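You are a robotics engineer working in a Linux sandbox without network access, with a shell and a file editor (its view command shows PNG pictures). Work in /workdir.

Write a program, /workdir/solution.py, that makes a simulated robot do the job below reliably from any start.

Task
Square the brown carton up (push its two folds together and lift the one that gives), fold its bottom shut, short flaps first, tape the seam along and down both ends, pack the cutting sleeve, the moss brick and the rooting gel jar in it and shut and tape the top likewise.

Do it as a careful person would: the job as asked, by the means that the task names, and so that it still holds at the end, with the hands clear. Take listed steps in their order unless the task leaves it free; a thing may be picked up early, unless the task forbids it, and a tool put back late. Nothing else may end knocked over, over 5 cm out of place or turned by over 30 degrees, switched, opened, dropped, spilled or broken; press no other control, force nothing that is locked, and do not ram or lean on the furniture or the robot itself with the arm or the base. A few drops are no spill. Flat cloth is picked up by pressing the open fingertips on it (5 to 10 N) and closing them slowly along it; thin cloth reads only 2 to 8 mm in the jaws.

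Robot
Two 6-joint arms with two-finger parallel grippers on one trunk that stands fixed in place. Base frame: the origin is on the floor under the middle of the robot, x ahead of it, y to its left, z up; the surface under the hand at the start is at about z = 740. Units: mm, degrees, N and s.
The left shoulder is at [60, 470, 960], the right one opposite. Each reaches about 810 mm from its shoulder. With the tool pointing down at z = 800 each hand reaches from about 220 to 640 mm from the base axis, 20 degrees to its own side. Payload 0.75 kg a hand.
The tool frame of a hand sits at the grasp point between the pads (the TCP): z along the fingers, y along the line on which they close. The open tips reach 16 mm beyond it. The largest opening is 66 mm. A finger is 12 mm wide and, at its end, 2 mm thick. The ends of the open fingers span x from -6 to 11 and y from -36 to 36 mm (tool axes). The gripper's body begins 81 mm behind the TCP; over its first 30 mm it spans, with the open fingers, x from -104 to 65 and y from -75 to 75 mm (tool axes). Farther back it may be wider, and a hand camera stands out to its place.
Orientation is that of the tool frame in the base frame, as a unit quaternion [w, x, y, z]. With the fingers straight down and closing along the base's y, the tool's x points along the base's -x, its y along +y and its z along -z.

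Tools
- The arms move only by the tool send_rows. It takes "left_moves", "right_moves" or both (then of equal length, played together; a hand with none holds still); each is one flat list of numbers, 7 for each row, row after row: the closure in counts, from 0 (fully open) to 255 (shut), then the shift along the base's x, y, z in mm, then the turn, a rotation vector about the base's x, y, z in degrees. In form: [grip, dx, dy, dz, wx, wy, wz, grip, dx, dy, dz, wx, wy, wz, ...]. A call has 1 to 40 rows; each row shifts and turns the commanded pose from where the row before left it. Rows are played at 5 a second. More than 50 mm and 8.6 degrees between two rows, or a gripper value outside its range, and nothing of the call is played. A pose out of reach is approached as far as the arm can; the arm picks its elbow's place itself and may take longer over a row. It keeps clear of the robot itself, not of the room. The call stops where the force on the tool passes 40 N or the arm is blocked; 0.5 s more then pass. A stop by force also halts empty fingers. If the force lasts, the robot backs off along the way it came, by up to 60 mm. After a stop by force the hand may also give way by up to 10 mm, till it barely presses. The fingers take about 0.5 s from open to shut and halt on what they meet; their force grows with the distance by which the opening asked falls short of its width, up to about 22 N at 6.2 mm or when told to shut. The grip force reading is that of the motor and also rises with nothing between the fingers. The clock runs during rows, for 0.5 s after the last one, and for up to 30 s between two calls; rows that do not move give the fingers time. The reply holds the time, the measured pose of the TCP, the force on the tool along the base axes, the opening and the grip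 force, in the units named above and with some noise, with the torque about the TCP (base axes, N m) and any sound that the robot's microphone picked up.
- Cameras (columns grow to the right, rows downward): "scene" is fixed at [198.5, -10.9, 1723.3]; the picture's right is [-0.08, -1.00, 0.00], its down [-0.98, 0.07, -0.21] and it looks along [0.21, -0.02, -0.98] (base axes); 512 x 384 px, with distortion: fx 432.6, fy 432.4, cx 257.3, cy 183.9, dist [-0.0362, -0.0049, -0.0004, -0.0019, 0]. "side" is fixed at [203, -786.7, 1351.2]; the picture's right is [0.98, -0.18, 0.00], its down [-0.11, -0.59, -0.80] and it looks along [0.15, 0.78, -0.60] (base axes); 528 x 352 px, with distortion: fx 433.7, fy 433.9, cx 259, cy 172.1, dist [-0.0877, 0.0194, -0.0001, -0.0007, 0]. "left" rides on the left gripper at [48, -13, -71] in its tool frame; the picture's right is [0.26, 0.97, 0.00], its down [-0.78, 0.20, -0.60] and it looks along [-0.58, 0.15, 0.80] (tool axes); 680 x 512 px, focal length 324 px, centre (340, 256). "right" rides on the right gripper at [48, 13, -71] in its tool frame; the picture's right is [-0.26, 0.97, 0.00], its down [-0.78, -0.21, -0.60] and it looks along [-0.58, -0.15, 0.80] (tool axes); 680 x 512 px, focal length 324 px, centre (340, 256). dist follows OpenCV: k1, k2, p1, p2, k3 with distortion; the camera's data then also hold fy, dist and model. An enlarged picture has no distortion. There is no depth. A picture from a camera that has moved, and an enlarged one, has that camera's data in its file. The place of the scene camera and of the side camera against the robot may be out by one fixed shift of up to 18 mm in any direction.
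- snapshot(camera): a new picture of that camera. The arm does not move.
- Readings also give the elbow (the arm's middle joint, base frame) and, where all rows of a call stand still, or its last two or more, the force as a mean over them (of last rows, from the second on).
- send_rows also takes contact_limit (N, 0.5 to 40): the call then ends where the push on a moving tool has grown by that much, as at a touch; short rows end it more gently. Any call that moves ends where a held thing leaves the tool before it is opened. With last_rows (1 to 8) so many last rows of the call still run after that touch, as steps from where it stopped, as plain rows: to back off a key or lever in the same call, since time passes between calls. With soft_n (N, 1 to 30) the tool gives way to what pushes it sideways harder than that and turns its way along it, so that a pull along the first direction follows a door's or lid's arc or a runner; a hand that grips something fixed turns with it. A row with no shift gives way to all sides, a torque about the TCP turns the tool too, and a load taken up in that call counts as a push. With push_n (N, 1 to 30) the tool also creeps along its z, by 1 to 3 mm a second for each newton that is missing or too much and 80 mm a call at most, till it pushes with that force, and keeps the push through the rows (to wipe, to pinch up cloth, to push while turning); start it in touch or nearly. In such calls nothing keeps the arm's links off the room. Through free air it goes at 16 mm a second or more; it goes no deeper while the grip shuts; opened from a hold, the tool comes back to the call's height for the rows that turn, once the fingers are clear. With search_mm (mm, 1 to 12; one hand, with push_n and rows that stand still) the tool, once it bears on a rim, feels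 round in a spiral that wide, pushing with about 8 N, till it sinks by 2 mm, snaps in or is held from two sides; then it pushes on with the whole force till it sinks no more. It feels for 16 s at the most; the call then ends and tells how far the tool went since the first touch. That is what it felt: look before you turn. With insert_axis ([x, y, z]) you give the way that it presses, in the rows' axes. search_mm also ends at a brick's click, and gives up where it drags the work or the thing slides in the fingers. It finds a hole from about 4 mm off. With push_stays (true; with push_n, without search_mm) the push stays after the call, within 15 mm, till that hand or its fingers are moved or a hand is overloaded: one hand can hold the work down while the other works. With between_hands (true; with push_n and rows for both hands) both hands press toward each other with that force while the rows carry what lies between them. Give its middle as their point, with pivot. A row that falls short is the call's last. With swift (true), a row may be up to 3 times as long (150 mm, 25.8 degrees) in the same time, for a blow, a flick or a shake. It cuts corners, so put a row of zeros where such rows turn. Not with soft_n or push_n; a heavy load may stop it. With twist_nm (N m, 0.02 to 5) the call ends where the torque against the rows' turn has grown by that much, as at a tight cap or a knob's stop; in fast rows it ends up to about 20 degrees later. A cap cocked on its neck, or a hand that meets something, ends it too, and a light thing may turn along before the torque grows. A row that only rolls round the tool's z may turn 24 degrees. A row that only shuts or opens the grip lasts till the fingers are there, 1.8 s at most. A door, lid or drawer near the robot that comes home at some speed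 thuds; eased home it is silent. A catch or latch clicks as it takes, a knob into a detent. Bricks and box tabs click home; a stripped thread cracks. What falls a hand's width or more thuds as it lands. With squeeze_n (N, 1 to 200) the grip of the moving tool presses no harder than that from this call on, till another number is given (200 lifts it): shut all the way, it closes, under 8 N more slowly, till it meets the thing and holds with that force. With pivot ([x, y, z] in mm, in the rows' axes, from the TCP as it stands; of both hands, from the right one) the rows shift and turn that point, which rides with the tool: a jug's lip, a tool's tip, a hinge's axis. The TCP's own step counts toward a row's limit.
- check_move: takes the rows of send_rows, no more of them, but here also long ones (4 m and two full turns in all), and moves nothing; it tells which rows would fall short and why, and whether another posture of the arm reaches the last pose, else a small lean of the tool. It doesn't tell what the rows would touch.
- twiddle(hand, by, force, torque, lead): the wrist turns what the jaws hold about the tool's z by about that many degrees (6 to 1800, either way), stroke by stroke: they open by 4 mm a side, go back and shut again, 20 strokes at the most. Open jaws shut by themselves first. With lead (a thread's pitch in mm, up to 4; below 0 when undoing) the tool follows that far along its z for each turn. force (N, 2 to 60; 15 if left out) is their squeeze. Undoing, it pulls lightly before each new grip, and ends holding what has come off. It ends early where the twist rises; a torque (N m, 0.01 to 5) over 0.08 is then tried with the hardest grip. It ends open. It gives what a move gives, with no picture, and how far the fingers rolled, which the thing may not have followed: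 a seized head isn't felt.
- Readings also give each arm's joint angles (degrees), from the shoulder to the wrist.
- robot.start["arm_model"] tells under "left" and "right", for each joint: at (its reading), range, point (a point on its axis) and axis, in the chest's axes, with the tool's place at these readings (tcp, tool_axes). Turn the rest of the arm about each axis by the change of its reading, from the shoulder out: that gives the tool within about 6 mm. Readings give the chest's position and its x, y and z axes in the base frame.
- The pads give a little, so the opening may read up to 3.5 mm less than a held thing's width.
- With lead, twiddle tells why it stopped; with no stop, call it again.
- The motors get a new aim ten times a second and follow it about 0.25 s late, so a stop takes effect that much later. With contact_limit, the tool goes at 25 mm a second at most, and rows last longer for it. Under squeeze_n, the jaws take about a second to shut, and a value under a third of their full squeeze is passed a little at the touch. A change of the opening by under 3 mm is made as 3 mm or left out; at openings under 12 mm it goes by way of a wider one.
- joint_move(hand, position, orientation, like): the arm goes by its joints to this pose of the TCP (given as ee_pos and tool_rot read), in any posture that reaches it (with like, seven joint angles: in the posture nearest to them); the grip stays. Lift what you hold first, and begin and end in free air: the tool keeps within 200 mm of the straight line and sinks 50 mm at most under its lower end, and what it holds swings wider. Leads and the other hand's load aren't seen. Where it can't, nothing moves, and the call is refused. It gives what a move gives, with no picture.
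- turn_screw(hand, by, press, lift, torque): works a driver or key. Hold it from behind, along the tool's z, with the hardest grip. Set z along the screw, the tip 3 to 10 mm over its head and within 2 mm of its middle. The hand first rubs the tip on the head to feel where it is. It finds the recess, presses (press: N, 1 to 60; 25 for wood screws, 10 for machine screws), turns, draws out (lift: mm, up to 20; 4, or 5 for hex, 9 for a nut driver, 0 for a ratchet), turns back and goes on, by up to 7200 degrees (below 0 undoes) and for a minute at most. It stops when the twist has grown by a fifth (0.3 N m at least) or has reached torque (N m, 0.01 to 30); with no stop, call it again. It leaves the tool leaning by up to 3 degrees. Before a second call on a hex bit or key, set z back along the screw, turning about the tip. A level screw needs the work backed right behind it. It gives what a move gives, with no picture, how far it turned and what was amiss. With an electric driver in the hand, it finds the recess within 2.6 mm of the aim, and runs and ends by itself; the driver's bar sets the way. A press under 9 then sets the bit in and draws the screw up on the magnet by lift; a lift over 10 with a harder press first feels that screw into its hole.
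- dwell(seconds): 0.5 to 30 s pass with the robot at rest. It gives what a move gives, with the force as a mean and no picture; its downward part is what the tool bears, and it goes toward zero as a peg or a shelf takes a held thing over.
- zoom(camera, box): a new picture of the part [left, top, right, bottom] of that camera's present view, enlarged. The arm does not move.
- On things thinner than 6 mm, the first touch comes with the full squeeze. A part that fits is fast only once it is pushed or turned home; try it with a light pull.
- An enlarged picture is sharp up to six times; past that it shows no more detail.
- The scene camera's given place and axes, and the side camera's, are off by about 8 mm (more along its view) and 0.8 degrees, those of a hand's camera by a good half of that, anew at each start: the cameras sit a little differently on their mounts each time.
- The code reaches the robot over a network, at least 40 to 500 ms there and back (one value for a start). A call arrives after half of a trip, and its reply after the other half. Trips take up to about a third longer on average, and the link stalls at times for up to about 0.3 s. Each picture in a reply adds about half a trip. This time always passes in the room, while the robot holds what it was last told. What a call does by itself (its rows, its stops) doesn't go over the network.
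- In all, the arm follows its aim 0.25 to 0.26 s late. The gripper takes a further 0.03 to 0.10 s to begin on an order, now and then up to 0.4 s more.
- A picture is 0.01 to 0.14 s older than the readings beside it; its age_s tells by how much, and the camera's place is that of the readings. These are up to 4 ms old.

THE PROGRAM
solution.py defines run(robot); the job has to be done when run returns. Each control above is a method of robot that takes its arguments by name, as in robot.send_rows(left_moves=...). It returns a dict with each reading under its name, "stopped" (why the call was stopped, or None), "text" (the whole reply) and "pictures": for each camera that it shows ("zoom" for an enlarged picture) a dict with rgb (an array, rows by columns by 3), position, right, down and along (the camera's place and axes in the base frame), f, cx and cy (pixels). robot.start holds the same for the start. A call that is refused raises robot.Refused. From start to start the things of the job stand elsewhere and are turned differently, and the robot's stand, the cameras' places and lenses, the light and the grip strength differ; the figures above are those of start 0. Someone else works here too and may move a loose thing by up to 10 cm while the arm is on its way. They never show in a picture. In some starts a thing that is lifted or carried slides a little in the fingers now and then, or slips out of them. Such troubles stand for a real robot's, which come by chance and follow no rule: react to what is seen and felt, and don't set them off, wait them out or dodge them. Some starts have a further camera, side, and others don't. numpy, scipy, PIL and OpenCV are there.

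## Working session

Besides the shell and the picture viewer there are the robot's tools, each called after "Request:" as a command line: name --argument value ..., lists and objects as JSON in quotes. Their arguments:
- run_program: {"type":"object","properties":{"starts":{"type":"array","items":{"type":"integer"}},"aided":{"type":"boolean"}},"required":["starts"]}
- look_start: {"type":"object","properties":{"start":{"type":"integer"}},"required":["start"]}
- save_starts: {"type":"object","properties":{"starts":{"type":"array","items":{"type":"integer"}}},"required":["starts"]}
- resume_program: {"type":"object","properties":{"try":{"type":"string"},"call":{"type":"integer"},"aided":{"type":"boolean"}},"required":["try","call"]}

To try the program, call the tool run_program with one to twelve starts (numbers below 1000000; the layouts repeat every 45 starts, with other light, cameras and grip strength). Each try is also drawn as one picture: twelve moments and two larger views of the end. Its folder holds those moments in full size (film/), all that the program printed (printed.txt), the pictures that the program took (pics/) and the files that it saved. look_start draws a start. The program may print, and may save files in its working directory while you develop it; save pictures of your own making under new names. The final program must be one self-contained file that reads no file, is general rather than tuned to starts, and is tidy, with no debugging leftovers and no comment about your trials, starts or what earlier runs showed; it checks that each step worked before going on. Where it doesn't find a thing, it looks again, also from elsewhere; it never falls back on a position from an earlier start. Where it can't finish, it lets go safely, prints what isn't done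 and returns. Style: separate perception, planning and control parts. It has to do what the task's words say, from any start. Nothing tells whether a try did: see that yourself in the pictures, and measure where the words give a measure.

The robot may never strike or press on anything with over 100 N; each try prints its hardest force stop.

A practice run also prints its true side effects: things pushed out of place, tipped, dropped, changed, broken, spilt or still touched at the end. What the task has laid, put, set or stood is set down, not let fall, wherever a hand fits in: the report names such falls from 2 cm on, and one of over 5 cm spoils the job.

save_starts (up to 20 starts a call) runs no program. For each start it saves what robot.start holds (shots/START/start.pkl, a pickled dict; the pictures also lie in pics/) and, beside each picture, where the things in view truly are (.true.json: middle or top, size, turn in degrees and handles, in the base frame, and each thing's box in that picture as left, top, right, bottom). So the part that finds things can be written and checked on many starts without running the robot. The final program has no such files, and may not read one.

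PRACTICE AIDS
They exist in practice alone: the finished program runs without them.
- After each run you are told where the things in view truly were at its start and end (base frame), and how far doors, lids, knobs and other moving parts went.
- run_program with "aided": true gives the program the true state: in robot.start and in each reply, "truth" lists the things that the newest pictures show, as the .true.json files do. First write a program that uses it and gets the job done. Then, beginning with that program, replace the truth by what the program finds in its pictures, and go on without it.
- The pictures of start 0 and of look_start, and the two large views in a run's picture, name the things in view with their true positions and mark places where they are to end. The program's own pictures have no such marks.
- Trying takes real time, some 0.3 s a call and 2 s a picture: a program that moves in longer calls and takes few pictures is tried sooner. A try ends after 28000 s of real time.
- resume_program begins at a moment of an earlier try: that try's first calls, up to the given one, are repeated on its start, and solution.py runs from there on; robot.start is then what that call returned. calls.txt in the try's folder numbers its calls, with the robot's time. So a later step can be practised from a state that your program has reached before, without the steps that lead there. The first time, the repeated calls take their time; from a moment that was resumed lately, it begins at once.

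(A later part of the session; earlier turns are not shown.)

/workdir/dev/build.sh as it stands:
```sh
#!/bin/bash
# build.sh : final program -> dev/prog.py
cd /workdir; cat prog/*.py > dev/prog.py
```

```bash
cd /workdir; python tools/sum.py | cut -c1-1100
```

```text
098_start13 {'recover': 4} 64:OFF right q [ 88 -45 156 -31 77 -68] goal [138 -23 159 -42 90 -89]; 65:OFF right q [ 88 -44 156 -31 77 -68] goal [138 -23 159 -42 90 -89]; 66:OFF right q [ 88 -44 156 -31 77 -68] goal [138 -23 159 -42 90 -89]; 67:OFF right q [ 88 -44 156 -31 77 -68] goal [138 -23 159 -42 90 -89]; Trying to find the carton: the right hand does not get to where it is sent.; 135:OFF right q [ 88 -45 156 -31 77 -68] goal [137 -22 159 -43 90 -89]; 136:OFF right q [ 88 -44 156 -31 77 -68] goal [137 -22 159 -43 90 -89]; 137:OFF right q [ 88 -44 156 -31 77 -68] goal [137 -22 159 -43 90 -89]; 138:OFF right q [ 88 -44 156 -31 77 -68] goal [137 -22 159 -43 90 -89]; Trying to find the carton: the right hand does not get to where it is sent.; 206:OFF right q [ 88 -45 156 -31 77 -68] goal [138 -22 158 -42 90 -89]; 207:OFF right q [ 88 -44 156 -31 77 -68] goal [138 -22 158 -42 90 -89]; 208:OFF right q [ 88 -44 156 -31 77 -68] goal [138 -22 158 -42 90 -89]; 209:OFF right q [ 88 -44 156 -31 77 -68] goal [138 -22 158 -42 90 -89]; Trying to find the carton: the right hand does not get to w
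098_start2 {} TypeError: can't multiply sequence by non-int of type 'numpy.bool'
098_start21 {} TypeError: can't multiply sequence by non-int of type 'numpy.bool'
098_start26 {'recover': 4} 68:OFF right q [112 -35 158 -38 74 -3] goal [142 -22 158 -40 92 -87]; 69:OFF right q [112 -35 158 -38 74 -3] goal [142 -22 158 -40 92 -87]; 70:OFF right q [112 -35 158 -38 74 -4] goal [142 -22 158 -40 92 -87]; 71:OFF right q [112 -35 158 -38 74 -4] goal [142 -22 158 -40 92 -87]; Trying to find the carton: the right hand does not get to where it is sent.; 75:OFF right q [132 -37 144 -30 99 -4] goal [132 -36 144 -30 97 3]; 77:OFF right q [ 6 -14 99 0 97 -0] goal [ 8 -16 101 0 95 8]; 81:OFF right q [ 16 13 63 22 109 15] goal [ 18 10 66 21 106 22]; 83:OFF right q [ 6 -13 99 0 97 -0] goal [ 8 -16 101 0 95 8]; 117:OFF right q [ 2 -19 143 43 42 -29] goal [ 5 -21 145 44 38 -22]; 119:OFF right q [-32 -38 142 33 85 -40] goal [-32 -41 144 34 84 -33]; 121:OFF right q [-15 12 111 45 81 39] goal [-13 10 113 44 78 47]; 125:OFF right q [ 2 22 63 27 108 100] goal [ 4 21 64 25 108 107]; 127:OFF right q [ 33 -4 100 -6 66 123] goal [ 35 -3 99 -8 68 133]; 129:OFF right q [ 59 -9 136 -43 47 96] goal [ 62 -8 137 -46 48 109]; 131:OFF right q [ 55 -19 125 -33 76 -48] goal [ 56 -19 
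098_start39 {'put_aside': 4, 'recover': 1} 131:STOP row 6 (left hand): the held thing left the tool; Getting clear: the left hand does not get to where it is sent.; 140:OFF left q [47 31 66 28 58 41] goal [48 34 52 20 65 50]; 152:jar 0.44; TypeError: can't multiply sequence by non-int of type 'numpy.bool'
098_start4 {} TypeError: can't multiply sequence by non-int of type 'numpy.bool'
098_start41 {} 56:OFF right q [ 54 -33 151 -41 35 93] goal [ 50 -35 152 -34 34 85]; 107:sleeve 0.37; TypeError: can't multiply sequence by non-int of type 'numpy.bool'
098_start8 {'put_aside': 4, 'recover': 1} 134:STOP row 6 (left hand): the held thing left the tool; Getting clear: the left hand does not get to where it is sent.; 143:OFF left q [64 27 67 7 73 10] goal [64 28 57 5 76 11]; 152:jar 0.3; TypeError: can't multiply sequence by non-int of type 'numpy.bool'
```

```bash
cd /workdir && wc -l prog/* && cat go.sh && cat tools/sum.py
```

```text
    40 prog/00_head.py
   159 prog/10_geometry.py
   118 prog/20_arm.py
   131 prog/30_things.py
   257 prog/40_view.py
   131 prog/42_carton.py
   169 prog/44_goods.py
   226 prog/50_motion.py
   358 prog/55_plans.py
   194 prog/60_rig.py
   496 prog/70_job.py
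  2279 total
#!/bin/bash
# go.sh [-s state.pkl] [-u until] [exp.py] : dev build of solution.py
cd /workdir; dev/build.sh; cat dev/prog.py dev/harness.py > solution.py
while [ -n "$1" ]; do case $1 in
 -s) python - "$2" >> solution.py <<'P'
import sys,base64,pickle
b=open(sys.argv[1],'rb').read(); import os; n=pickle.loads(b)['n']; t=[float(l.split()[1]) for l in open(os.path.dirname(sys.argv[1])+'/calls.txt') if l.split()[0]==str(n)][0]
print("RESUMES.append(dict(pickle.loads(base64.b64decode(%r)),time=%r))"%(base64.b64encode(b),t)); sys.stderr.write('%s: resume at call %d\n'%(sys.argv[1],n))
P
 shift;;
 -u) echo "UNTIL=$2" >> solution.py; shift;;
 *) cat $1 >> solution.py;;
esac; shift; done
python -m pyflakes dev/prog.py 2>/dev/null; python -c "import ast;ast.parse(open('solution.py').read())"
import sys,re,glob,os
n=sys.argv[1] if len(sys.argv)>1 else sorted(os.listdir('/workdir/runs'))[-1].split('_')[0]
for d in sorted(glob.glob(f'/workdir/runs/{n}_*')):
    L=open(d+'/log.txt').read().splitlines(); o=[]; cnt={}
    for l in L:
        m=re.match(r'\[(\d+)\] (.*)',l); c,t=(m.group(1),m.group(2)) if m else ('',l)
        if t.startswith('> '):
            k=t.split()[1]; cnt[k]=cnt.get(k,0)+1
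        elif t.startswith('STOPPED'): o.append(f'{c}:STOP '+re.sub(r'stopped in |the force on the tool passed its limit at|\(the readings.*|; the commanded.*','',t[8:])[:60])
        elif t.startswith('OFF'): o.append(f'{c}:'+re.sub(r'\.| +(?= )','',t))
        elif t.startswith(('thud','MOVED')): o.append(c+':'+t)
        elif t.startswith('bare') and 0<float(t.split()[1])<60: o.append(c+':'+t)
        elif t.startswith('EST'):
            s=float(re.search(r'\] (\d\.\d+)',t).group(1))
            if s<0.53: o.append(f'{c}:share {s}')
            if 'ERR' in t: o.append(c+':'+re.sub(r' +',' ',t[t.index('ERR'):]))
        elif t.startswith(('sleeve','brick','jar','gun','held')):
            s=[float(x) for x in re.findall(r' (0\.\d\d?|1\.0)(?: err| true|$)',t)]
            if s and s[0]<0.45: o.append(f'{c}:{t.split()[0]} {s[0]}')
        elif t.startswith(('Trying','Getting','log error')) and 'stopped in' not in t or 'GiveUp' in t or 'Error' in t or 'Setback' in t or 'ALL DONE' in t: o.append(t[:110])
    base=dict(put_aside=3,slide_flat=1,open_up=1,stand_up=1,fold_flaps=2,fold_short_flaps=2,tape_half=4,roll=2,stow=3,turn=19,recover=0)
    print(os.path.basename(d),{k:v for k,v in cnt.items() if k in base and v>base[k]},'; '.join(o))
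```

```bash
cd /workdir && cat prog/00_head.py prog/10_geometry.py prog/20_arm.py prog/50_motion.py
```

```text
"""Square a flat carton up, shut and tape its bottom, pack three goods in it, shut and tape its top.

Parts: geometry, models (arms and things), perception, planning, control, and the job itself.
Units are mm, degrees and N, in the robot's base frame unless a name says otherwise.
"""
import contextlib
import itertools
import re
from collections import namedtuple

import cv2
import numpy as np
from numpy.linalg import norm
from scipy.spatial.transform import Rotation

HANDS = ("left", "right")
SIDE = {"left": 1, "right": -1}
OTHER = {"left": "right", "right": "left"}
OPEN, SHUT = 0, 255
JAW = 66.0
TIP = 16.0
TABLE = 740.0


class Setback(Exception):
    """A step did not go as planned; it may be tried again."""


class Unreachable(Setback):
    """The arm cannot take a pose, or finds no free way to it."""


class Stopped(Setback):
    """The robot ended a move early."""


class GiveUp(Exception):
    """The job cannot be finished."""


# ======================================================================================
# Geometry
# ======================================================================================

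def vec(*values):
    return np.array(values, float)


def unit(v):
    v = np.asarray(v, float)
    return v / (norm(v, axis=-1, keepdims=True) + 1e-12)


def sind(angle):
    return np.sin(np.radians(angle))


def cosd(angle):
    return np.cos(np.radians(angle))


def atand(y, x):
    return np.degrees(np.arctan2(y, x))


def wrap(angle, period=360.0):
    return (angle + period / 2) % period - period / 2


def heading(azimuth, elevation=0.0):
    return vec(cosd(azimuth) * cosd(elevation), sind(azimuth) * cosd(elevation), sind(elevation))


def about_axis(axis, angle):
    i, j = (axis + 1) % 3, (axis + 2) % 3
    R = np.zeros(np.shape(angle) + (3, 3))
    R[..., axis, axis] = 1
    R[..., i, i] = R[..., j, j] = cosd(angle)
    R[..., j, i] = sind(angle)
    R[..., i, j] = -R[..., j, i]
    return R


def Rx(angle):
    return about_axis(0, angle)


def Ry(angle):
    return about_axis(1, angle)


def Rz(angle):
    return about_axis(2, angle)


def rotation(vector):
    return cv2.Rodrigues(np.radians(np.asarray(vector, float)))[0]


def rotation_vector(R):
    return Rotation.from_matrix(R).as_rotvec(degrees=True)


def frame(z, x):
    """The axes whose z is `z` and whose x is nearest to `x`."""
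    z = unit(z)
    x = unit(np.asarray(x, float) - z * np.dot(x, z))
    return np.c_[x, np.cross(z, x), z]


def up(height):
    return vec(0, 0, height)


DOWN = frame([0, 0, -1], [-1, 0, 0])
RING = np.array([heading(angle) for angle in range(0, 360, 15)])
CUBE = np.array(list(itertools.product((-1.0, 1.0), repeat=3)))


class Boxes:
    """A set of oriented boxes, each given by its centre, axes and half sizes."""

    def __init__(self, parts=()):
        parts = list(parts)
        self.centre = np.array([p[0] for p in parts], float).reshape(-1, 3)
        self.axes = np.array([p[1] for p in parts], float).reshape(-1, 3, 3)
        self.half = np.array([p[2] for p in parts], float).reshape(-1, 3)

    def __iter__(self):
        return zip(self.centre, self.axes, self.half)

    def __add__(self, other):
        return Boxes([*self, *other])

    def placed(self, position, R):
        return Boxes(zip(self.centre @ R.T + position, R @ self.axes, self.half))

    def points(self, index, local):
        """Points given by box number and coordinates that run from -1 to 1."""
        return self.centre[index] + np.einsum("nij,nj->ni", self.axes[index], local * self.half[index])

    def corners(self):
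        return self.centre[:, None] + (CUBE * self.half[:, None]) @ self.axes.transpose(0, 2, 1)

    def distance(self, points):
        """Signed distance of each point from the nearest box."""
        flat = points.reshape(-1, 3)
        excess = np.abs((flat - self.centre[:, None]) @ self.axes) - self.half[:, None]
        each = norm(np.maximum(excess, 0), axis=2) + np.minimum(excess.max(2), 0)
        return each.min(0, initial=np.inf).reshape(points.shape[:-1])

    def hits(self, eye, points):
        """Where the ray from `eye` through each point first meets a box; 1 is at the point."""
        origin = (eye - self.centre)[:, None] @ self.axes
        way = (points - eye) @ self.axes
        way[np.abs(way) < 1e-9] = 1e-9
        a, b = (-self.half[:, None] - origin) / way, (self.half[:, None] - origin) / way
        near, far = np.minimum(a, b).max(2), np.maximum(a, b).min(2)
        return np.where((near < far) & (far > 0), near, np.inf).min(0, initial=np.inf)


def block(low, high):
    """One box between two corners, square to the axes."""
    low, high = vec(*low), vec(*high)
    return Boxes([((low + high) / 2, np.eye(3), (high - low) / 2)])


def robust_fit(residuals, x, prior, spread, rounds=3):
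    """Gauss-Newton with Cauchy weights; `residuals` are in units of their own noise."""
    x = x.copy()
    for _ in range(rounds):
        r = residuals(x)
        J = np.array([(residuals(x + 0.01 * step) - r) * 100 for step in np.diag(spread)]).T
        shift = np.zeros(len(x))
        for _ in range(4):
            weighted = J.T / (1 + (r + J @ shift) ** 2)
            shift = np.linalg.solve(weighted @ J + np.eye(len(x)), -weighted @ r - (x - prior) / spread)
        x += shift * spread
    return x


def climb(score, x, steps, halvings=4):
    """Pattern search for a local maximum; gives the best point and its score."""
    x, steps, best = np.array(x, float), np.array(steps, float), score(x)
    for _ in range(halvings):
        for _ in range(25):
            before = best
            for step in np.diag(steps)[steps > 0]:
                for trial in (x + step, x - step):
                    value = score(trial)
                    if value > best:
                        x, best = trial, value
                        break
            if best == before:
                break
        steps /= 2
    return x, best


# ======================================================================================
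# Models: the arms
# ======================================================================================

class Arm:
    """Kinematics of one arm. Joint angles are always those that the motors read.

    `errors` holds what lies between the readings and the truth: joint offsets, the camera's
    mount, the arm's base, and each joint's give under the arm's weight.
    """

    UPPER, CRANK, FORE, HAND = np.hypot(300, 60), atand(60, 300), 300.0, 199.8
    LOW = vec(-170, -100, 32, -172, 20, -172)
    HIGH = vec(170, 66, 172, 172, 123, 172)
    ERROR_SPREAD = np.r_[0.7, 0.7, 1.0, 2.5, 2.5, 2.5, 4, 4, 4, 0.5, 0.5, 0.5,
                         4, 4, 8, 0.4, 0.4, 0.4, 0.01, 0.6, 0.6, 1.0, 1.0, 0.01]

    def __init__(self, hand, start):
        self.hand, self.mirror = hand, -SIDE[hand]
        self.shoulder = vec(*start["chest position"]) + start["arm_model"][hand]["point"][1]
        self.errors = np.zeros(24)
        picture = start["pictures"][hand]
        p, R = self.nominal(self.reading(start))
        self.eye = (picture["position"] - p) @ R
        self.eye_axes = R.T @ frame(picture["along"], picture["right"])

    def reading(self, reply):
        return np.delete(vec(*reply[self.hand + "_joint angles"]), 2)

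    def links(self, q):
        """Elbow, wrist, and the axes of base, forearm and tool of the ideal arm."""
        base = Rz(self.mirror * q[..., 0])
        elbow = self.shoulder + (base @ Ry(q[..., 1] + self.CRANK))[..., 2] * self.UPPER
        fore = base @ Ry(q[..., 1] + q[..., 2]) @ Rz(self.mirror * q[..., 3])
        tool = fore @ Ry(q[..., 4]) @ Rz(self.mirror * q[..., 5])
        return elbow, elbow + fore[..., 2] * self.FORE, base, fore, tool

    def nominal(self, q):
        _, wrist, _, _, tool = self.links(q)
        return wrist + tool[..., 2] * self.HAND, tool

    def solve(self, p, R):
        """Joint angles of the ideal arm for a tool pose, elbow up and wrist bent forward."""
        w = p - R[:, 2] * self.HAND - self.shoulder
        cosine = (w @ w - self.UPPER ** 2 - self.FORE ** 2) / (2 * self.UPPER * self.FORE)
        if abs(cosine) > 1:
            raise Unreachable(f"the {self.hand} arm does not reach {p.round()}")
        bend = np.degrees(np.arccos(cosine))
        rise = atand(norm(w[:2]), w[2]) - atand(self.FORE * sind(bend), self.UPPER + self.FORE * cosine)
        swing = atand(w[1], w[0])
        M = (Rz(swing) @ Ry(rise + bend)).T @ R
        return vec(self.mirror * swing, rise - self.CRANK, bend + self.CRANK,
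                   self.mirror * atand(M[1, 2], M[0, 2]), atand(norm(M[:2, 2]), M[2, 2]),
                   self.mirror * atand(M[2, 1], -M[2, 0]))

    def levers(self, q):
        """The share of the arm's weight that each joint bears."""
        elbow, wrist, base, fore, tool = self.links(q)
        hand = wrist + tool[..., 2] * 100

        def lever(axis, reach):
            return (axis[..., 1] * reach[..., 0] - axis[..., 0] * reach[..., 1]) / 400

        none = np.zeros(q.shape[:-1])
        return np.stack([none, lever(base[..., 1], 0.4 * elbow + 0.6 * hand - self.shoulder),
                         lever(base[..., 1], 0.7 * (hand - elbow)),
                         lever(fore[..., 2] * self.mirror, hand - wrist),
                         lever(fore[..., 1], hand - wrist), none], axis=-1)

    def give(self, point):
        """By how many mm the tool at `point` gives to each newton of an upright push."""
        return norm((point - self.shoulder)[:2]) ** 2 / 4e5

    def pose(self, q, errors=None):
        """Where the tool truly is at these readings."""
        e = self.errors if errors is None else errors
        p, R = self.nominal(q + e[:6] + e[18:] * self.levers(q))
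        tilt = rotation(e[15:18])
        return (p - self.shoulder) @ tilt.T + self.shoulder + e[12:15], tilt @ R

    def mount(self, errors=None):
        e = self.errors if errors is None else errors
        return self.eye + e[6:9], rotation(e[9:12]) @ self.eye_axes

    def camera(self, q, errors=None):
        (p, R), (eye, axes) = self.pose(q, errors), self.mount(errors)
        return p + R @ eye, R @ axes

    def joints(self, p, R):
        """The readings at which the tool truly has this pose."""
        e = self.errors
        tilt = rotation(e[15:18])
        q = self.solve((p - self.shoulder - e[12:15]) @ tilt + self.shoulder, tilt.T @ R)
        q = q - e[:6] - e[18:] * self.levers(q - e[:6])
        if (q < self.LOW).any() or (q > self.HIGH).any():
            raise Unreachable(f"the {self.hand} arm's joints do not allow {p.round()}")
        return q

    def balls(self, q, opening):
        """Spheres that cover the arm in each posture of `q`: their centres and radii."""
        jaw = opening / 2
        finger = [(2, 1, 10, 6), (2, 4, -3, 9)]
        finger += [(s * x, *rest) for s in (-1, 1) for x, *rest in ((8, 8, -20, 10), (15, 12, -40, 11), (19, 14, -62, 13))]
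        hand = [(x, s * (jaw + out), z, r) for s in (-1, 1) for x, out, z, r in finger]
        hand += [(8, y, -96, 23) for y in (-56, -28, 0, 28, 56)]
        hand += [(0, 0, -130, 32), (0, 0, -165, 32), (0, 0, -200, 38), (-40, 0, -128, 20),
                 (-66, 0, -116, 26), (-86, 0, -128, 27), (*self.eye[:2] + [4, 0], -86, 18), (35, 0, -110, 18)]
        hand = np.array(hand)
        p, R = self.pose(q)
        elbow = self.links(q + self.errors[:6])[0]
        wrist = p - R[:, :, 2] * self.HAND
        share = np.linspace(0, 0.86, 7)[:, None]
        centres = [p[:, None] + hand[:, :3] @ R.transpose(0, 2, 1),
                   elbow[:, None] + share * (wrist - elbow)[:, None],
                   elbow[:, None] + share[1:5] * (self.shoulder - elbow)[:, None]]
        return np.concatenate(centres, axis=1), np.r_[hand[:, 3], 50, [38] * 6, [45] * 4]


# ======================================================================================
# Planning: free space, ways through it, and places to look from
# ======================================================================================

class Way(namedtuple("Way", "p R grip", defaults=(None, None, None))):
    """A waypoint of a tool; what is left out stays as it was."""

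    def after(self, last):
        return Way(*(old if new is None else new for new, old in zip(self, last)))

    def shifted(self, by):
        return self._replace(p=self.p + by)


def fingertip(point, R, grip=SHUT, finger=0):
    """The waypoint that puts the tips' middle, or the tip on the side `finger`, at `point`."""
    return Way(point - R @ vec(0, finger * opening_of(grip) / 2, TIP), R, grip)


def aim(azimuth, tilt):
    """The tool leaning to point toward `azimuth`, with its body's bulky side that way and its jaws across."""
    return Rz(azimuth) @ Ry(-tilt) @ DOWN


def inward(hand, yaw, tilt):
    """The tool leaning to point toward the other hand, its jaws in the plane of the lean."""
    return Rz(yaw) @ Rx(-tilt * SIDE[hand]) @ DOWN


def opening_of(grip):
    return JAW * (1 - grip / SHUT)


def grip_for(opening):
    return float(np.clip(SHUT * (1 - opening / JAW), OPEN, SHUT))


def joint_tracks(arms, starts, ways, step, turn):
    """Straight lines through each hand's waypoints, in step, as rows of joint angles and grip."""
    last, tracks = dict(starts), {hand: [] for hand in ways}
    for i in range(max(map(len, ways.values()))):
        ends = {hand: way[min(i, len(way) - 1)].after(last[hand]) for hand, way in ways.items()}
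        turns = {hand: rotation_vector(end.R @ last[hand].R.T) for hand, end in ends.items()}
        count = int(max(max(norm(end.p - last[hand].p) / step, norm(turns[hand]) / turn)
                        for hand, end in ends.items()) - 1e-6) + 1
        for hand, end in ends.items():
            p, R, grip = last[hand]
            for share in np.arange(1, count + 1) / count:
                q = arms[hand].joints(p + (end.p - p) * share, rotation(turns[hand] * share) @ R)
                tracks[hand].append(np.r_[q, grip + (end.grip - grip) * share])
        last.update(ends)
    tracks = {hand: np.array(track) for hand, track in tracks.items()}
    for hand, track in tracks.items():
        if np.abs(np.diff(track[:, :6], axis=0)).max(initial=0) > 45:
            raise Unreachable(f"the {hand} wrist would have to swing round")
    return tracks


def reachable(arms, ways):
    """Whether the arms can follow these waypoints."""
    try:
        joint_tracks(arms, {hand: way[0].after(Way(grip=OPEN)) for hand, way in ways.items()}, ways, 40, 15)
    except Unreachable:
        return False
    return True


class Room:
    """What the arms keep clear of."""

    def __init__(self):
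        self.edges = [Bound(vec(200, 0, TABLE), 180)]
        self.things = {
            "table": block((-500, -1500, 0), (1500, 1500, TABLE)),
            "trunk": block((-500, -700, 0), (200, 700, 830)) + block((-500, -60, 0), (-120, 60, 1800)),
            "back": block((585, -1500, 0), (1500, 1500, 1010)) + block((640, -1500, 0), (1500, 1500, 1800)),
            "unknown": block((0, -1500, 0), (1500, 1500, TABLE + 70)),
        }

    def furnish(self, near, left, foot):
        """Replace the cautious guesses by the table's edges and the leaflet, which leans back from its foot."""
        self.edges = [near, left]
        del self.things["unknown"]
        leaflet = block((0, -225, 0), (200, 225, 340)).placed(foot.middle, Rz(foot.facing) @ Ry(30))
        self.things["back"] = leaflet + block((660, -1500, 1050), (1500, 1500, 1800))
        self.things["clutter"] = block((foot.middle[0] + 40, -1500, 0), (1500, 1500, 830))

    def gauge(self, arm, opening, other_arm=None, ignore=()):
        """A function that gives the clearance of each of the arm's parts, in each of some postures."""
        boxes = sum((boxes for name, boxes in self.things.items() if name not in ignore), Boxes())

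        def clearance(q):
            centres, radii = arm.balls(np.atleast_2d(q)[:, :6], opening)
            gap = boxes.distance(centres)
            if other_arm is not None:
                apart = norm(centres[:, :, None] - other_arm[0], axis=3) - other_arm[1]
                gap = np.minimum(gap, apart.min(2) - 15)
            return gap - radii

        return clearance


LEVER = vec(9, 9, 7, 3.5, 3.5, 2)


def stride(a, b):
    """Roughly how far, in mm, the hand's parts move between two postures."""
    return norm((b - a) * LEVER, axis=-1)


def strain(q):
    """By how many degrees in all the joints are nearer to their limits than is comfortable."""
    return np.maximum(0, 15 - np.minimum(q - Arm.LOW, Arm.HIGH - q)).sum()


def joint_line(a, b, step):
    return np.linspace(a, b, int(stride(a, b) / step) + 2)[1:]


def plan_escape(arm, q, clearance, margin):
    """Postures that lead from `q` the shortest way to where the arm has room."""
    path, probes = [q], np.vstack([np.diag(4 / LEVER), np.diag(-4 / LEVER)])

    def crowding(postures):
        return (np.maximum(margin - clearance(postures), 0) ** 2).sum(1)

    while len(path) < 10 and crowding(path[-1])[0] > 30:
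        ahead, behind = crowding(path[-1] + probes).reshape(2, 6)
        step = np.clip(path[-1] + 12 * unit(behind - ahead) / LEVER, arm.LOW, arm.HIGH)
        if crowding(step)[0] > 0.97 * crowding(path[-1])[0]:
            break
        path.append(step)
    return path


def plan_travel(arm, start, goal, clearance, margin=30.0):
    """Postures from `start` to `goal` between which the joints can move straight."""
    out, back = (plan_escape(arm, q, clearance, margin + 8) for q in (start, goal))
    return out[:-1] + plan_crossing(arm, out[-1], back[-1], clearance, margin) + back[-2::-1]


def plan_crossing(arm, start, goal, clearance, margin):
    """A way between two postures on which no part of the arm comes nearer to anything than at its ends, or than `margin`."""
    ends = [(q, clearance(q)[0] - 3) for q in (start, goal)]

    def free(a, b):
        line = joint_line(a, b, 20)
        needed = np.minimum(*(gaps + 0.08 * stride(q, line)[:, None] for q, gaps in ends))
        return (clearance(line) >= np.minimum(needed, margin)).all()

    if free(start, goal):
        return [start, goal]
    random = np.random.default_rng(0)
    trees = [[[start]], [[goal]]]
    for attempt in range(600):
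        tree, other = trees[attempt % 2], trees[1 - attempt % 2]
        aim = start + (goal - start) * random.random() + random.normal(size=6) * vec(20, 20, 20, 30, 25, 30)
        branch = min(tree, key=lambda path: stride(path[-1], aim))
        reach = min(1.0, random.uniform(60, 350) / stride(branch[-1], aim))
        node = np.clip(branch[-1] + (aim - branch[-1]) * reach, arm.LOW, arm.HIGH)
        if not free(branch[-1], node):
            continue
        tree.append(branch + [node])
        link = min(other, key=lambda path: stride(path[-1], node))
        if free(node, link[-1]):
            path = tree[-1] + link[::-1]
            return shortened(path[::-1] if attempt % 2 else path, free)
    raise Unreachable(f"no free way for the {arm.hand} arm")


def shortened(path, free):
    short, i = [path[0]], 0
    while i < len(path) - 1:
        i = next(j for j in range(len(path) - 1, i, -1) if j == i + 1 or free(path[i], path[j]))
        short.append(path[i])
    return short


def rest_posture(arm):
    return arm.joints(vec(330, SIDE[arm.hand] * 430, 1090), DOWN)


def posture_looking(arm, target, offset, roll, spot=(0.0, -0.4)):
    """The posture with the camera at `target + offset` that shows the target at a picture spot."""
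    eye, axes = arm.mount()
    sight = unit(-offset)
    R = frame(sight, [-1, 0, 0]) @ Rz(roll) @ frame(axes @ vec(*spot, 1), [1, 0, 0]).T
    return arm.joints(target + offset - R @ eye, R)


def plan_look(arm, clearance, target, azimuth, elevation, distance):
    """A roomy posture from which the camera sees `target` from about the given side."""
    rest, options = rest_posture(arm), []
    for da, de, scale, roll in itertools.product((0, -20, 20), (0, -10, 10), (1, 0.85, 1.15), range(-120, 121, 30)):
        try:
            q = posture_looking(arm, target, heading(azimuth + da, elevation + de) * distance * scale, roll)
        except Unreachable:
            continue
        options.append((abs(da) + 2 * abs(de) + 120 * abs(scale - 1) + 0.15 * np.abs(q - rest)[3:].sum() + strain(q), q))
    for _, q in sorted(options, key=lambda option: option[0]):
        if clearance(q).min() > 35:
            return q
    raise Unreachable(f"the {arm.hand} camera finds no place to look from")


def plan_calibration(arm, clearance, target, start, count=14):
    """Postures that look at `target` and differ in every joint, in a short order of visit."""
    random, options = np.random.default_rng(1), []
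    for _ in range(4000):
        offset = heading(random.uniform(0, 360), random.uniform(35, 88)) * random.uniform(270, 430)
        try:
            q = posture_looking(arm, target, offset, random.uniform(-130, 130), random.uniform((-0.3, -0.5), (0.3, -0.2)))
        except Unreachable:
            continue
        if (np.minimum(q - arm.LOW, arm.HIGH - q) > 8).all() and abs(q[3]) < 130 and clearance(q).min() > 55:
            options.append(q)
        if len(options) >= 150:
            break
    chosen, scale = [start], np.std(options, axis=0)
    for _ in range(count):
        chosen.append(max(options, key=lambda q: norm((q - chosen) / scale, axis=1).min()))
    for i in range(1, count):
        chosen[i:] = sorted(chosen[i:], key=lambda q: stride(q, chosen[i - 1]))
    return chosen[1:]
```

```bash
cd /workdir && cat prog/60_rig.py
```

```text
# ======================================================================================
# Control
# ======================================================================================

class Drive:
    """Turns wanted joint angles into rows, allowing for the soft joints' sag and friction."""

    SAG = vec(0, 1.6, 0.6, 1.7, 1.0, 0)
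    FRICTION = vec(0.14, 0.38, 0.34, 0.16, 0.21, 0.19)

    def __init__(self, arm, q, grip=OPEN):
        self.arm, self.goal, self.grip = arm, q, grip
        self.drift = np.zeros(6)
        self.told = arm.nominal(q - self.SAG * arm.levers(q))

    def step(self, q):
        """The shift and turn to command so that the arm comes to rest at `q`."""
        self.drift = np.clip(self.drift + (q - self.goal) / 0.15, -1, 1)
        levers = self.arm.levers(q)
        friction = self.FRICTION + vec(0, 0.71 * abs(levers[1]), 0, 0, 0, 0)
        p, R = self.arm.nominal(q - self.SAG * levers + friction * self.drift)
        row = np.r_[p - self.told[0], rotation_vector(R @ self.told[1].T)]
        self.goal, self.told = q, (p, R)
        return row

    def halt(self, q, grip, passed):
        """Note what a stop has left the arm told: the pose at `q`, or the nearest one on the rows `passed`."""
        here = self.arm.nominal(q)
        line = [(p + (p1 - p) * t, rotation(rotation_vector(R1 @ R.T) * t) @ R)
                for (p, R), (p1, R1) in zip(passed, passed[1:]) for t in np.linspace(0, 1, 11)]
        self.goal, self.grip = q, grip
        self.told = min(line, key=lambda on: norm(on[0] - here[0]) + norm(rotation_vector(on[1] @ here[1].T)), default=here)

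    def lag(self, q):
        """The shift and turn by which the tool, at readings `q`, is off its goal."""
        (p, R), (goal_p, goal_R) = self.arm.nominal(q), self.arm.nominal(self.goal)
        return p - goal_p, rotation_vector(R @ goal_R.T)

    def allow_for(self, q):
        """Take the present lag for an error of the command, to be made up by the next step."""
        shift, turn = self.lag(q)
        self.told = self.told[0] + shift, rotation(turn) @ self.told[1]
        self.drift = np.clip(self.drift + (self.goal - q) / 0.15, -1, 1)


class Rig:
    """Both arms with their grippers and cameras. All poses are true ones."""

    def __init__(self, robot):
        self.robot, self.reply = robot, robot.start
        self.arms = {hand: Arm(hand, robot.start) for hand in HANDS}
        self.drives = {hand: Drive(arm, self.q(hand)) for hand, arm in self.arms.items()}
        self.whites = {hand: [] for hand in HANDS}
        self.room = Room()
        self.heard, self.laden = [], set()

    def q(self, hand):
        return self.arms[hand].reading(self.reply)

    def opening(self, hand):
        return self.reply[hand + "_gripper_width"]

    def pose(self, hand):
        return self.arms[hand].pose(self.q(hand))

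    def goal(self, hand):
        return Way(*self.arms[hand].pose(self.drives[hand].goal), self.drives[hand].grip)

    def lag(self, hand):
        """How far the tool stands off where it was sent; it grows with the push against it."""
        return self.pose(hand)[0] - self.goal(hand).p

    def balls(self, hand):
        centres, radii = self.arms[hand].balls(self.q(hand)[None], self.opening(hand))
        return centres[0], radii

    def gauge(self, hand, grip=None, ignore=(), alone=False):
        opening = self.opening(hand) if grip is None else opening_of(grip)
        return self.room.gauge(self.arms[hand], opening, None if alone else self.balls(OTHER[hand]), ignore)

    def play(self, tracks, hold=0, retries=4, **options):
        """Send rows of joint angles and grip; raises Stopped if the robot ends them early."""
        rows, numbers = {hand: [] for hand in tracks}, []
        trail = {hand: [self.drives[hand].told] for hand in tracks}
        for number, points in enumerate(zip(*tracks.values())):
            steps = [self.drives[hand].step(point[:6]) for hand, point in zip(tracks, points)]
            parts = int(max(max(norm(step[:3]) / 48, norm(step[3:]) / 8.4) for step in steps)) + 1
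            numbers += [number] * parts
            for hand, point, step in zip(tracks, points, steps):
                self.drives[hand].grip = float(np.clip(point[6], OPEN, SHUT))
                rows[hand] += [[self.drives[hand].grip, *(step / parts).tolist()]] * parts
                trail[hand] += [self.drives[hand].told] * parts
        numbers += numbers[-1:] * hold
        for hand in tracks:
            rows[hand] += [[self.drives[hand].grip] + [0.0] * 6] * hold
        for first in range(0, len(numbers), 40):
            moves = {hand + "_moves": sum(rows[hand][first:first + 40], []) for hand in tracks}
            self.reply = self.robot.send_rows(**moves, **options)
            self.heard += re.findall(r"rip|snap|thud", " ".join(re.findall(r"heard.*", self.reply["text"])))
            reason = self.reply["stopped"]
            if reason:
                named = re.search(r"row (\d+)", reason)
                last = int(np.clip(first + (int(named.group(1)) if named else 40), 1, len(numbers))) - 1
                for hand in tracks:
                    passed = trail[hand][max(0, last - 6):last + 2] if "row's line" in reason else []
                    self.drives[hand].halt(self.q(hand), rows[hand][last][0], passed)
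                if "left the tool" not in reason or self.laden & set(tracks) or not retries:
                    raise Stopped(reason)
                rest = {hand: track[min(numbers[last] + 1, len(track) - 1):] for hand, track in tracks.items()}
                return self.play(rest, min(hold, max(0, len(numbers) - last - 2)), retries - 1, **options)

    def move(self, ways, step=25.0, turn=6.0, **options):
        """Move the hands named in `ways` together, in straight lines through their waypoints."""
        self.play(joint_tracks(self.arms, {hand: self.goal(hand) for hand in ways}, ways, step, turn), **options)

    def go(self, hand, *way, **options):
        self.move({hand: way}, **options)

    def shift(self, hand, by, **options):
        self.go(hand, self.goal(hand).shifted(by), **options)

    def set_grip(self, hand, grip, hold=3, **options):
        self.play({hand: [np.r_[self.drives[hand].goal, grip]]}, hold, **options)

    def wait(self, seconds):
        self.reply = self.robot.dwell(seconds=seconds)

    def settle(self, *hands):
        """Make up for what the hands, in free air, have fallen short."""
        for _ in range(3):
            lags = {hand: self.drives[hand].lag(self.q(hand)) for hand in hands}
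            off = [hand for hand, (shift, turn) in lags.items() if norm(shift) > 1.2 or norm(turn) > 0.7]
            if not off:
                return
            for hand in off:
                self.drives[hand].allow_for(self.q(hand))
            self.play({hand: [np.r_[self.drives[hand].goal, self.drives[hand].grip]] for hand in off})
        for hand in hands:
            if norm(self.lag(hand)) > 8:
                self.drives[hand] = Drive(self.arms[hand], self.q(hand), self.drives[hand].grip)
                raise Setback(f"the {hand} hand does not get to where it is sent")

    def travel(self, hand, goal, grip=None, ignore=()):
        """Take one hand to a posture or a waypoint by a way that touches nothing."""
        arm, drive = self.arms[hand], self.drives[hand]
        if isinstance(goal, Way):
            goal, grip = arm.joints(goal.p, goal.R), goal.grip
        grip = drive.grip if grip is None else grip
        path = plan_travel(arm, drive.goal, goal, self.gauge(hand, min(grip, drive.grip), ignore))
        track = [np.vstack([joint_line(a, b, 40), b][:1 + (stride(a, b) > 15)]) for a, b in zip(path, path[1:])]
        self.play({hand: [np.r_[q, grip] for q in np.vstack(track)]})
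        if norm(self.lag(hand)) > 15:
            self.settle(hand)

    def approach(self, ways):
        """Bring the hands to their first waypoints, having made sure that they can follow the others."""
        if not reachable(self.arms, ways):
            raise Unreachable("the arms cannot follow the plan")
        for hand, way in ways.items():
            self.travel(hand, way[0])
        self.settle(*ways)

    def rest(self, *hands):
        for hand in hands or HANDS:
            if stride(self.drives[hand].goal, rest_posture(self.arms[hand])) > 40 or self.drives[hand].grip != OPEN:
                self.travel(hand, rest_posture(self.arms[hand]), OPEN)

    def back_off(self, hand):
        """Open a hand and draw it out of whatever it is in."""
        p, R, _ = self.goal(hand)
        self.set_grip(hand, min(self.drives[hand].grip, grip_for(self.opening(hand) + 12)), squeeze_n=200)
        for way in (-R[:, 2] * 90, up(40) - R[:, 2] * 40, up(60), -R[:, 2] * 30):
            if reachable(self.arms, {hand: [Way(p, R), Way(p + way)]}):
                return self.shift(hand, way, step=10)

    def view(self, hand, alone=False):
        picture = self.robot.snapshot(camera=hand)["pictures"][hand]
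        view = View(picture, self.arms[hand], self.q(hand), self.opening(hand), () if alone else self.balls(OTHER[hand]))
        if np.isfinite(view.white).all() and "unknown" in self.room.things:
            self.whites[hand].append(view.white)
        view.white = self.white(hand)
        view.mark_floor(self.room.edges)
        return view

    def white(self, hand):
        return np.median(self.whites[hand] or [np.log([190.0] * 3)], axis=0)

    def look(self, hand, target, azimuth, elevation, distance):
        """A view of `target` from about the given side."""
        clearance = self.gauge(hand, OPEN)
        self.travel(hand, plan_look(self.arms[hand], clearance, target, azimuth, elevation, distance), OPEN)
        return self.view(hand)
```

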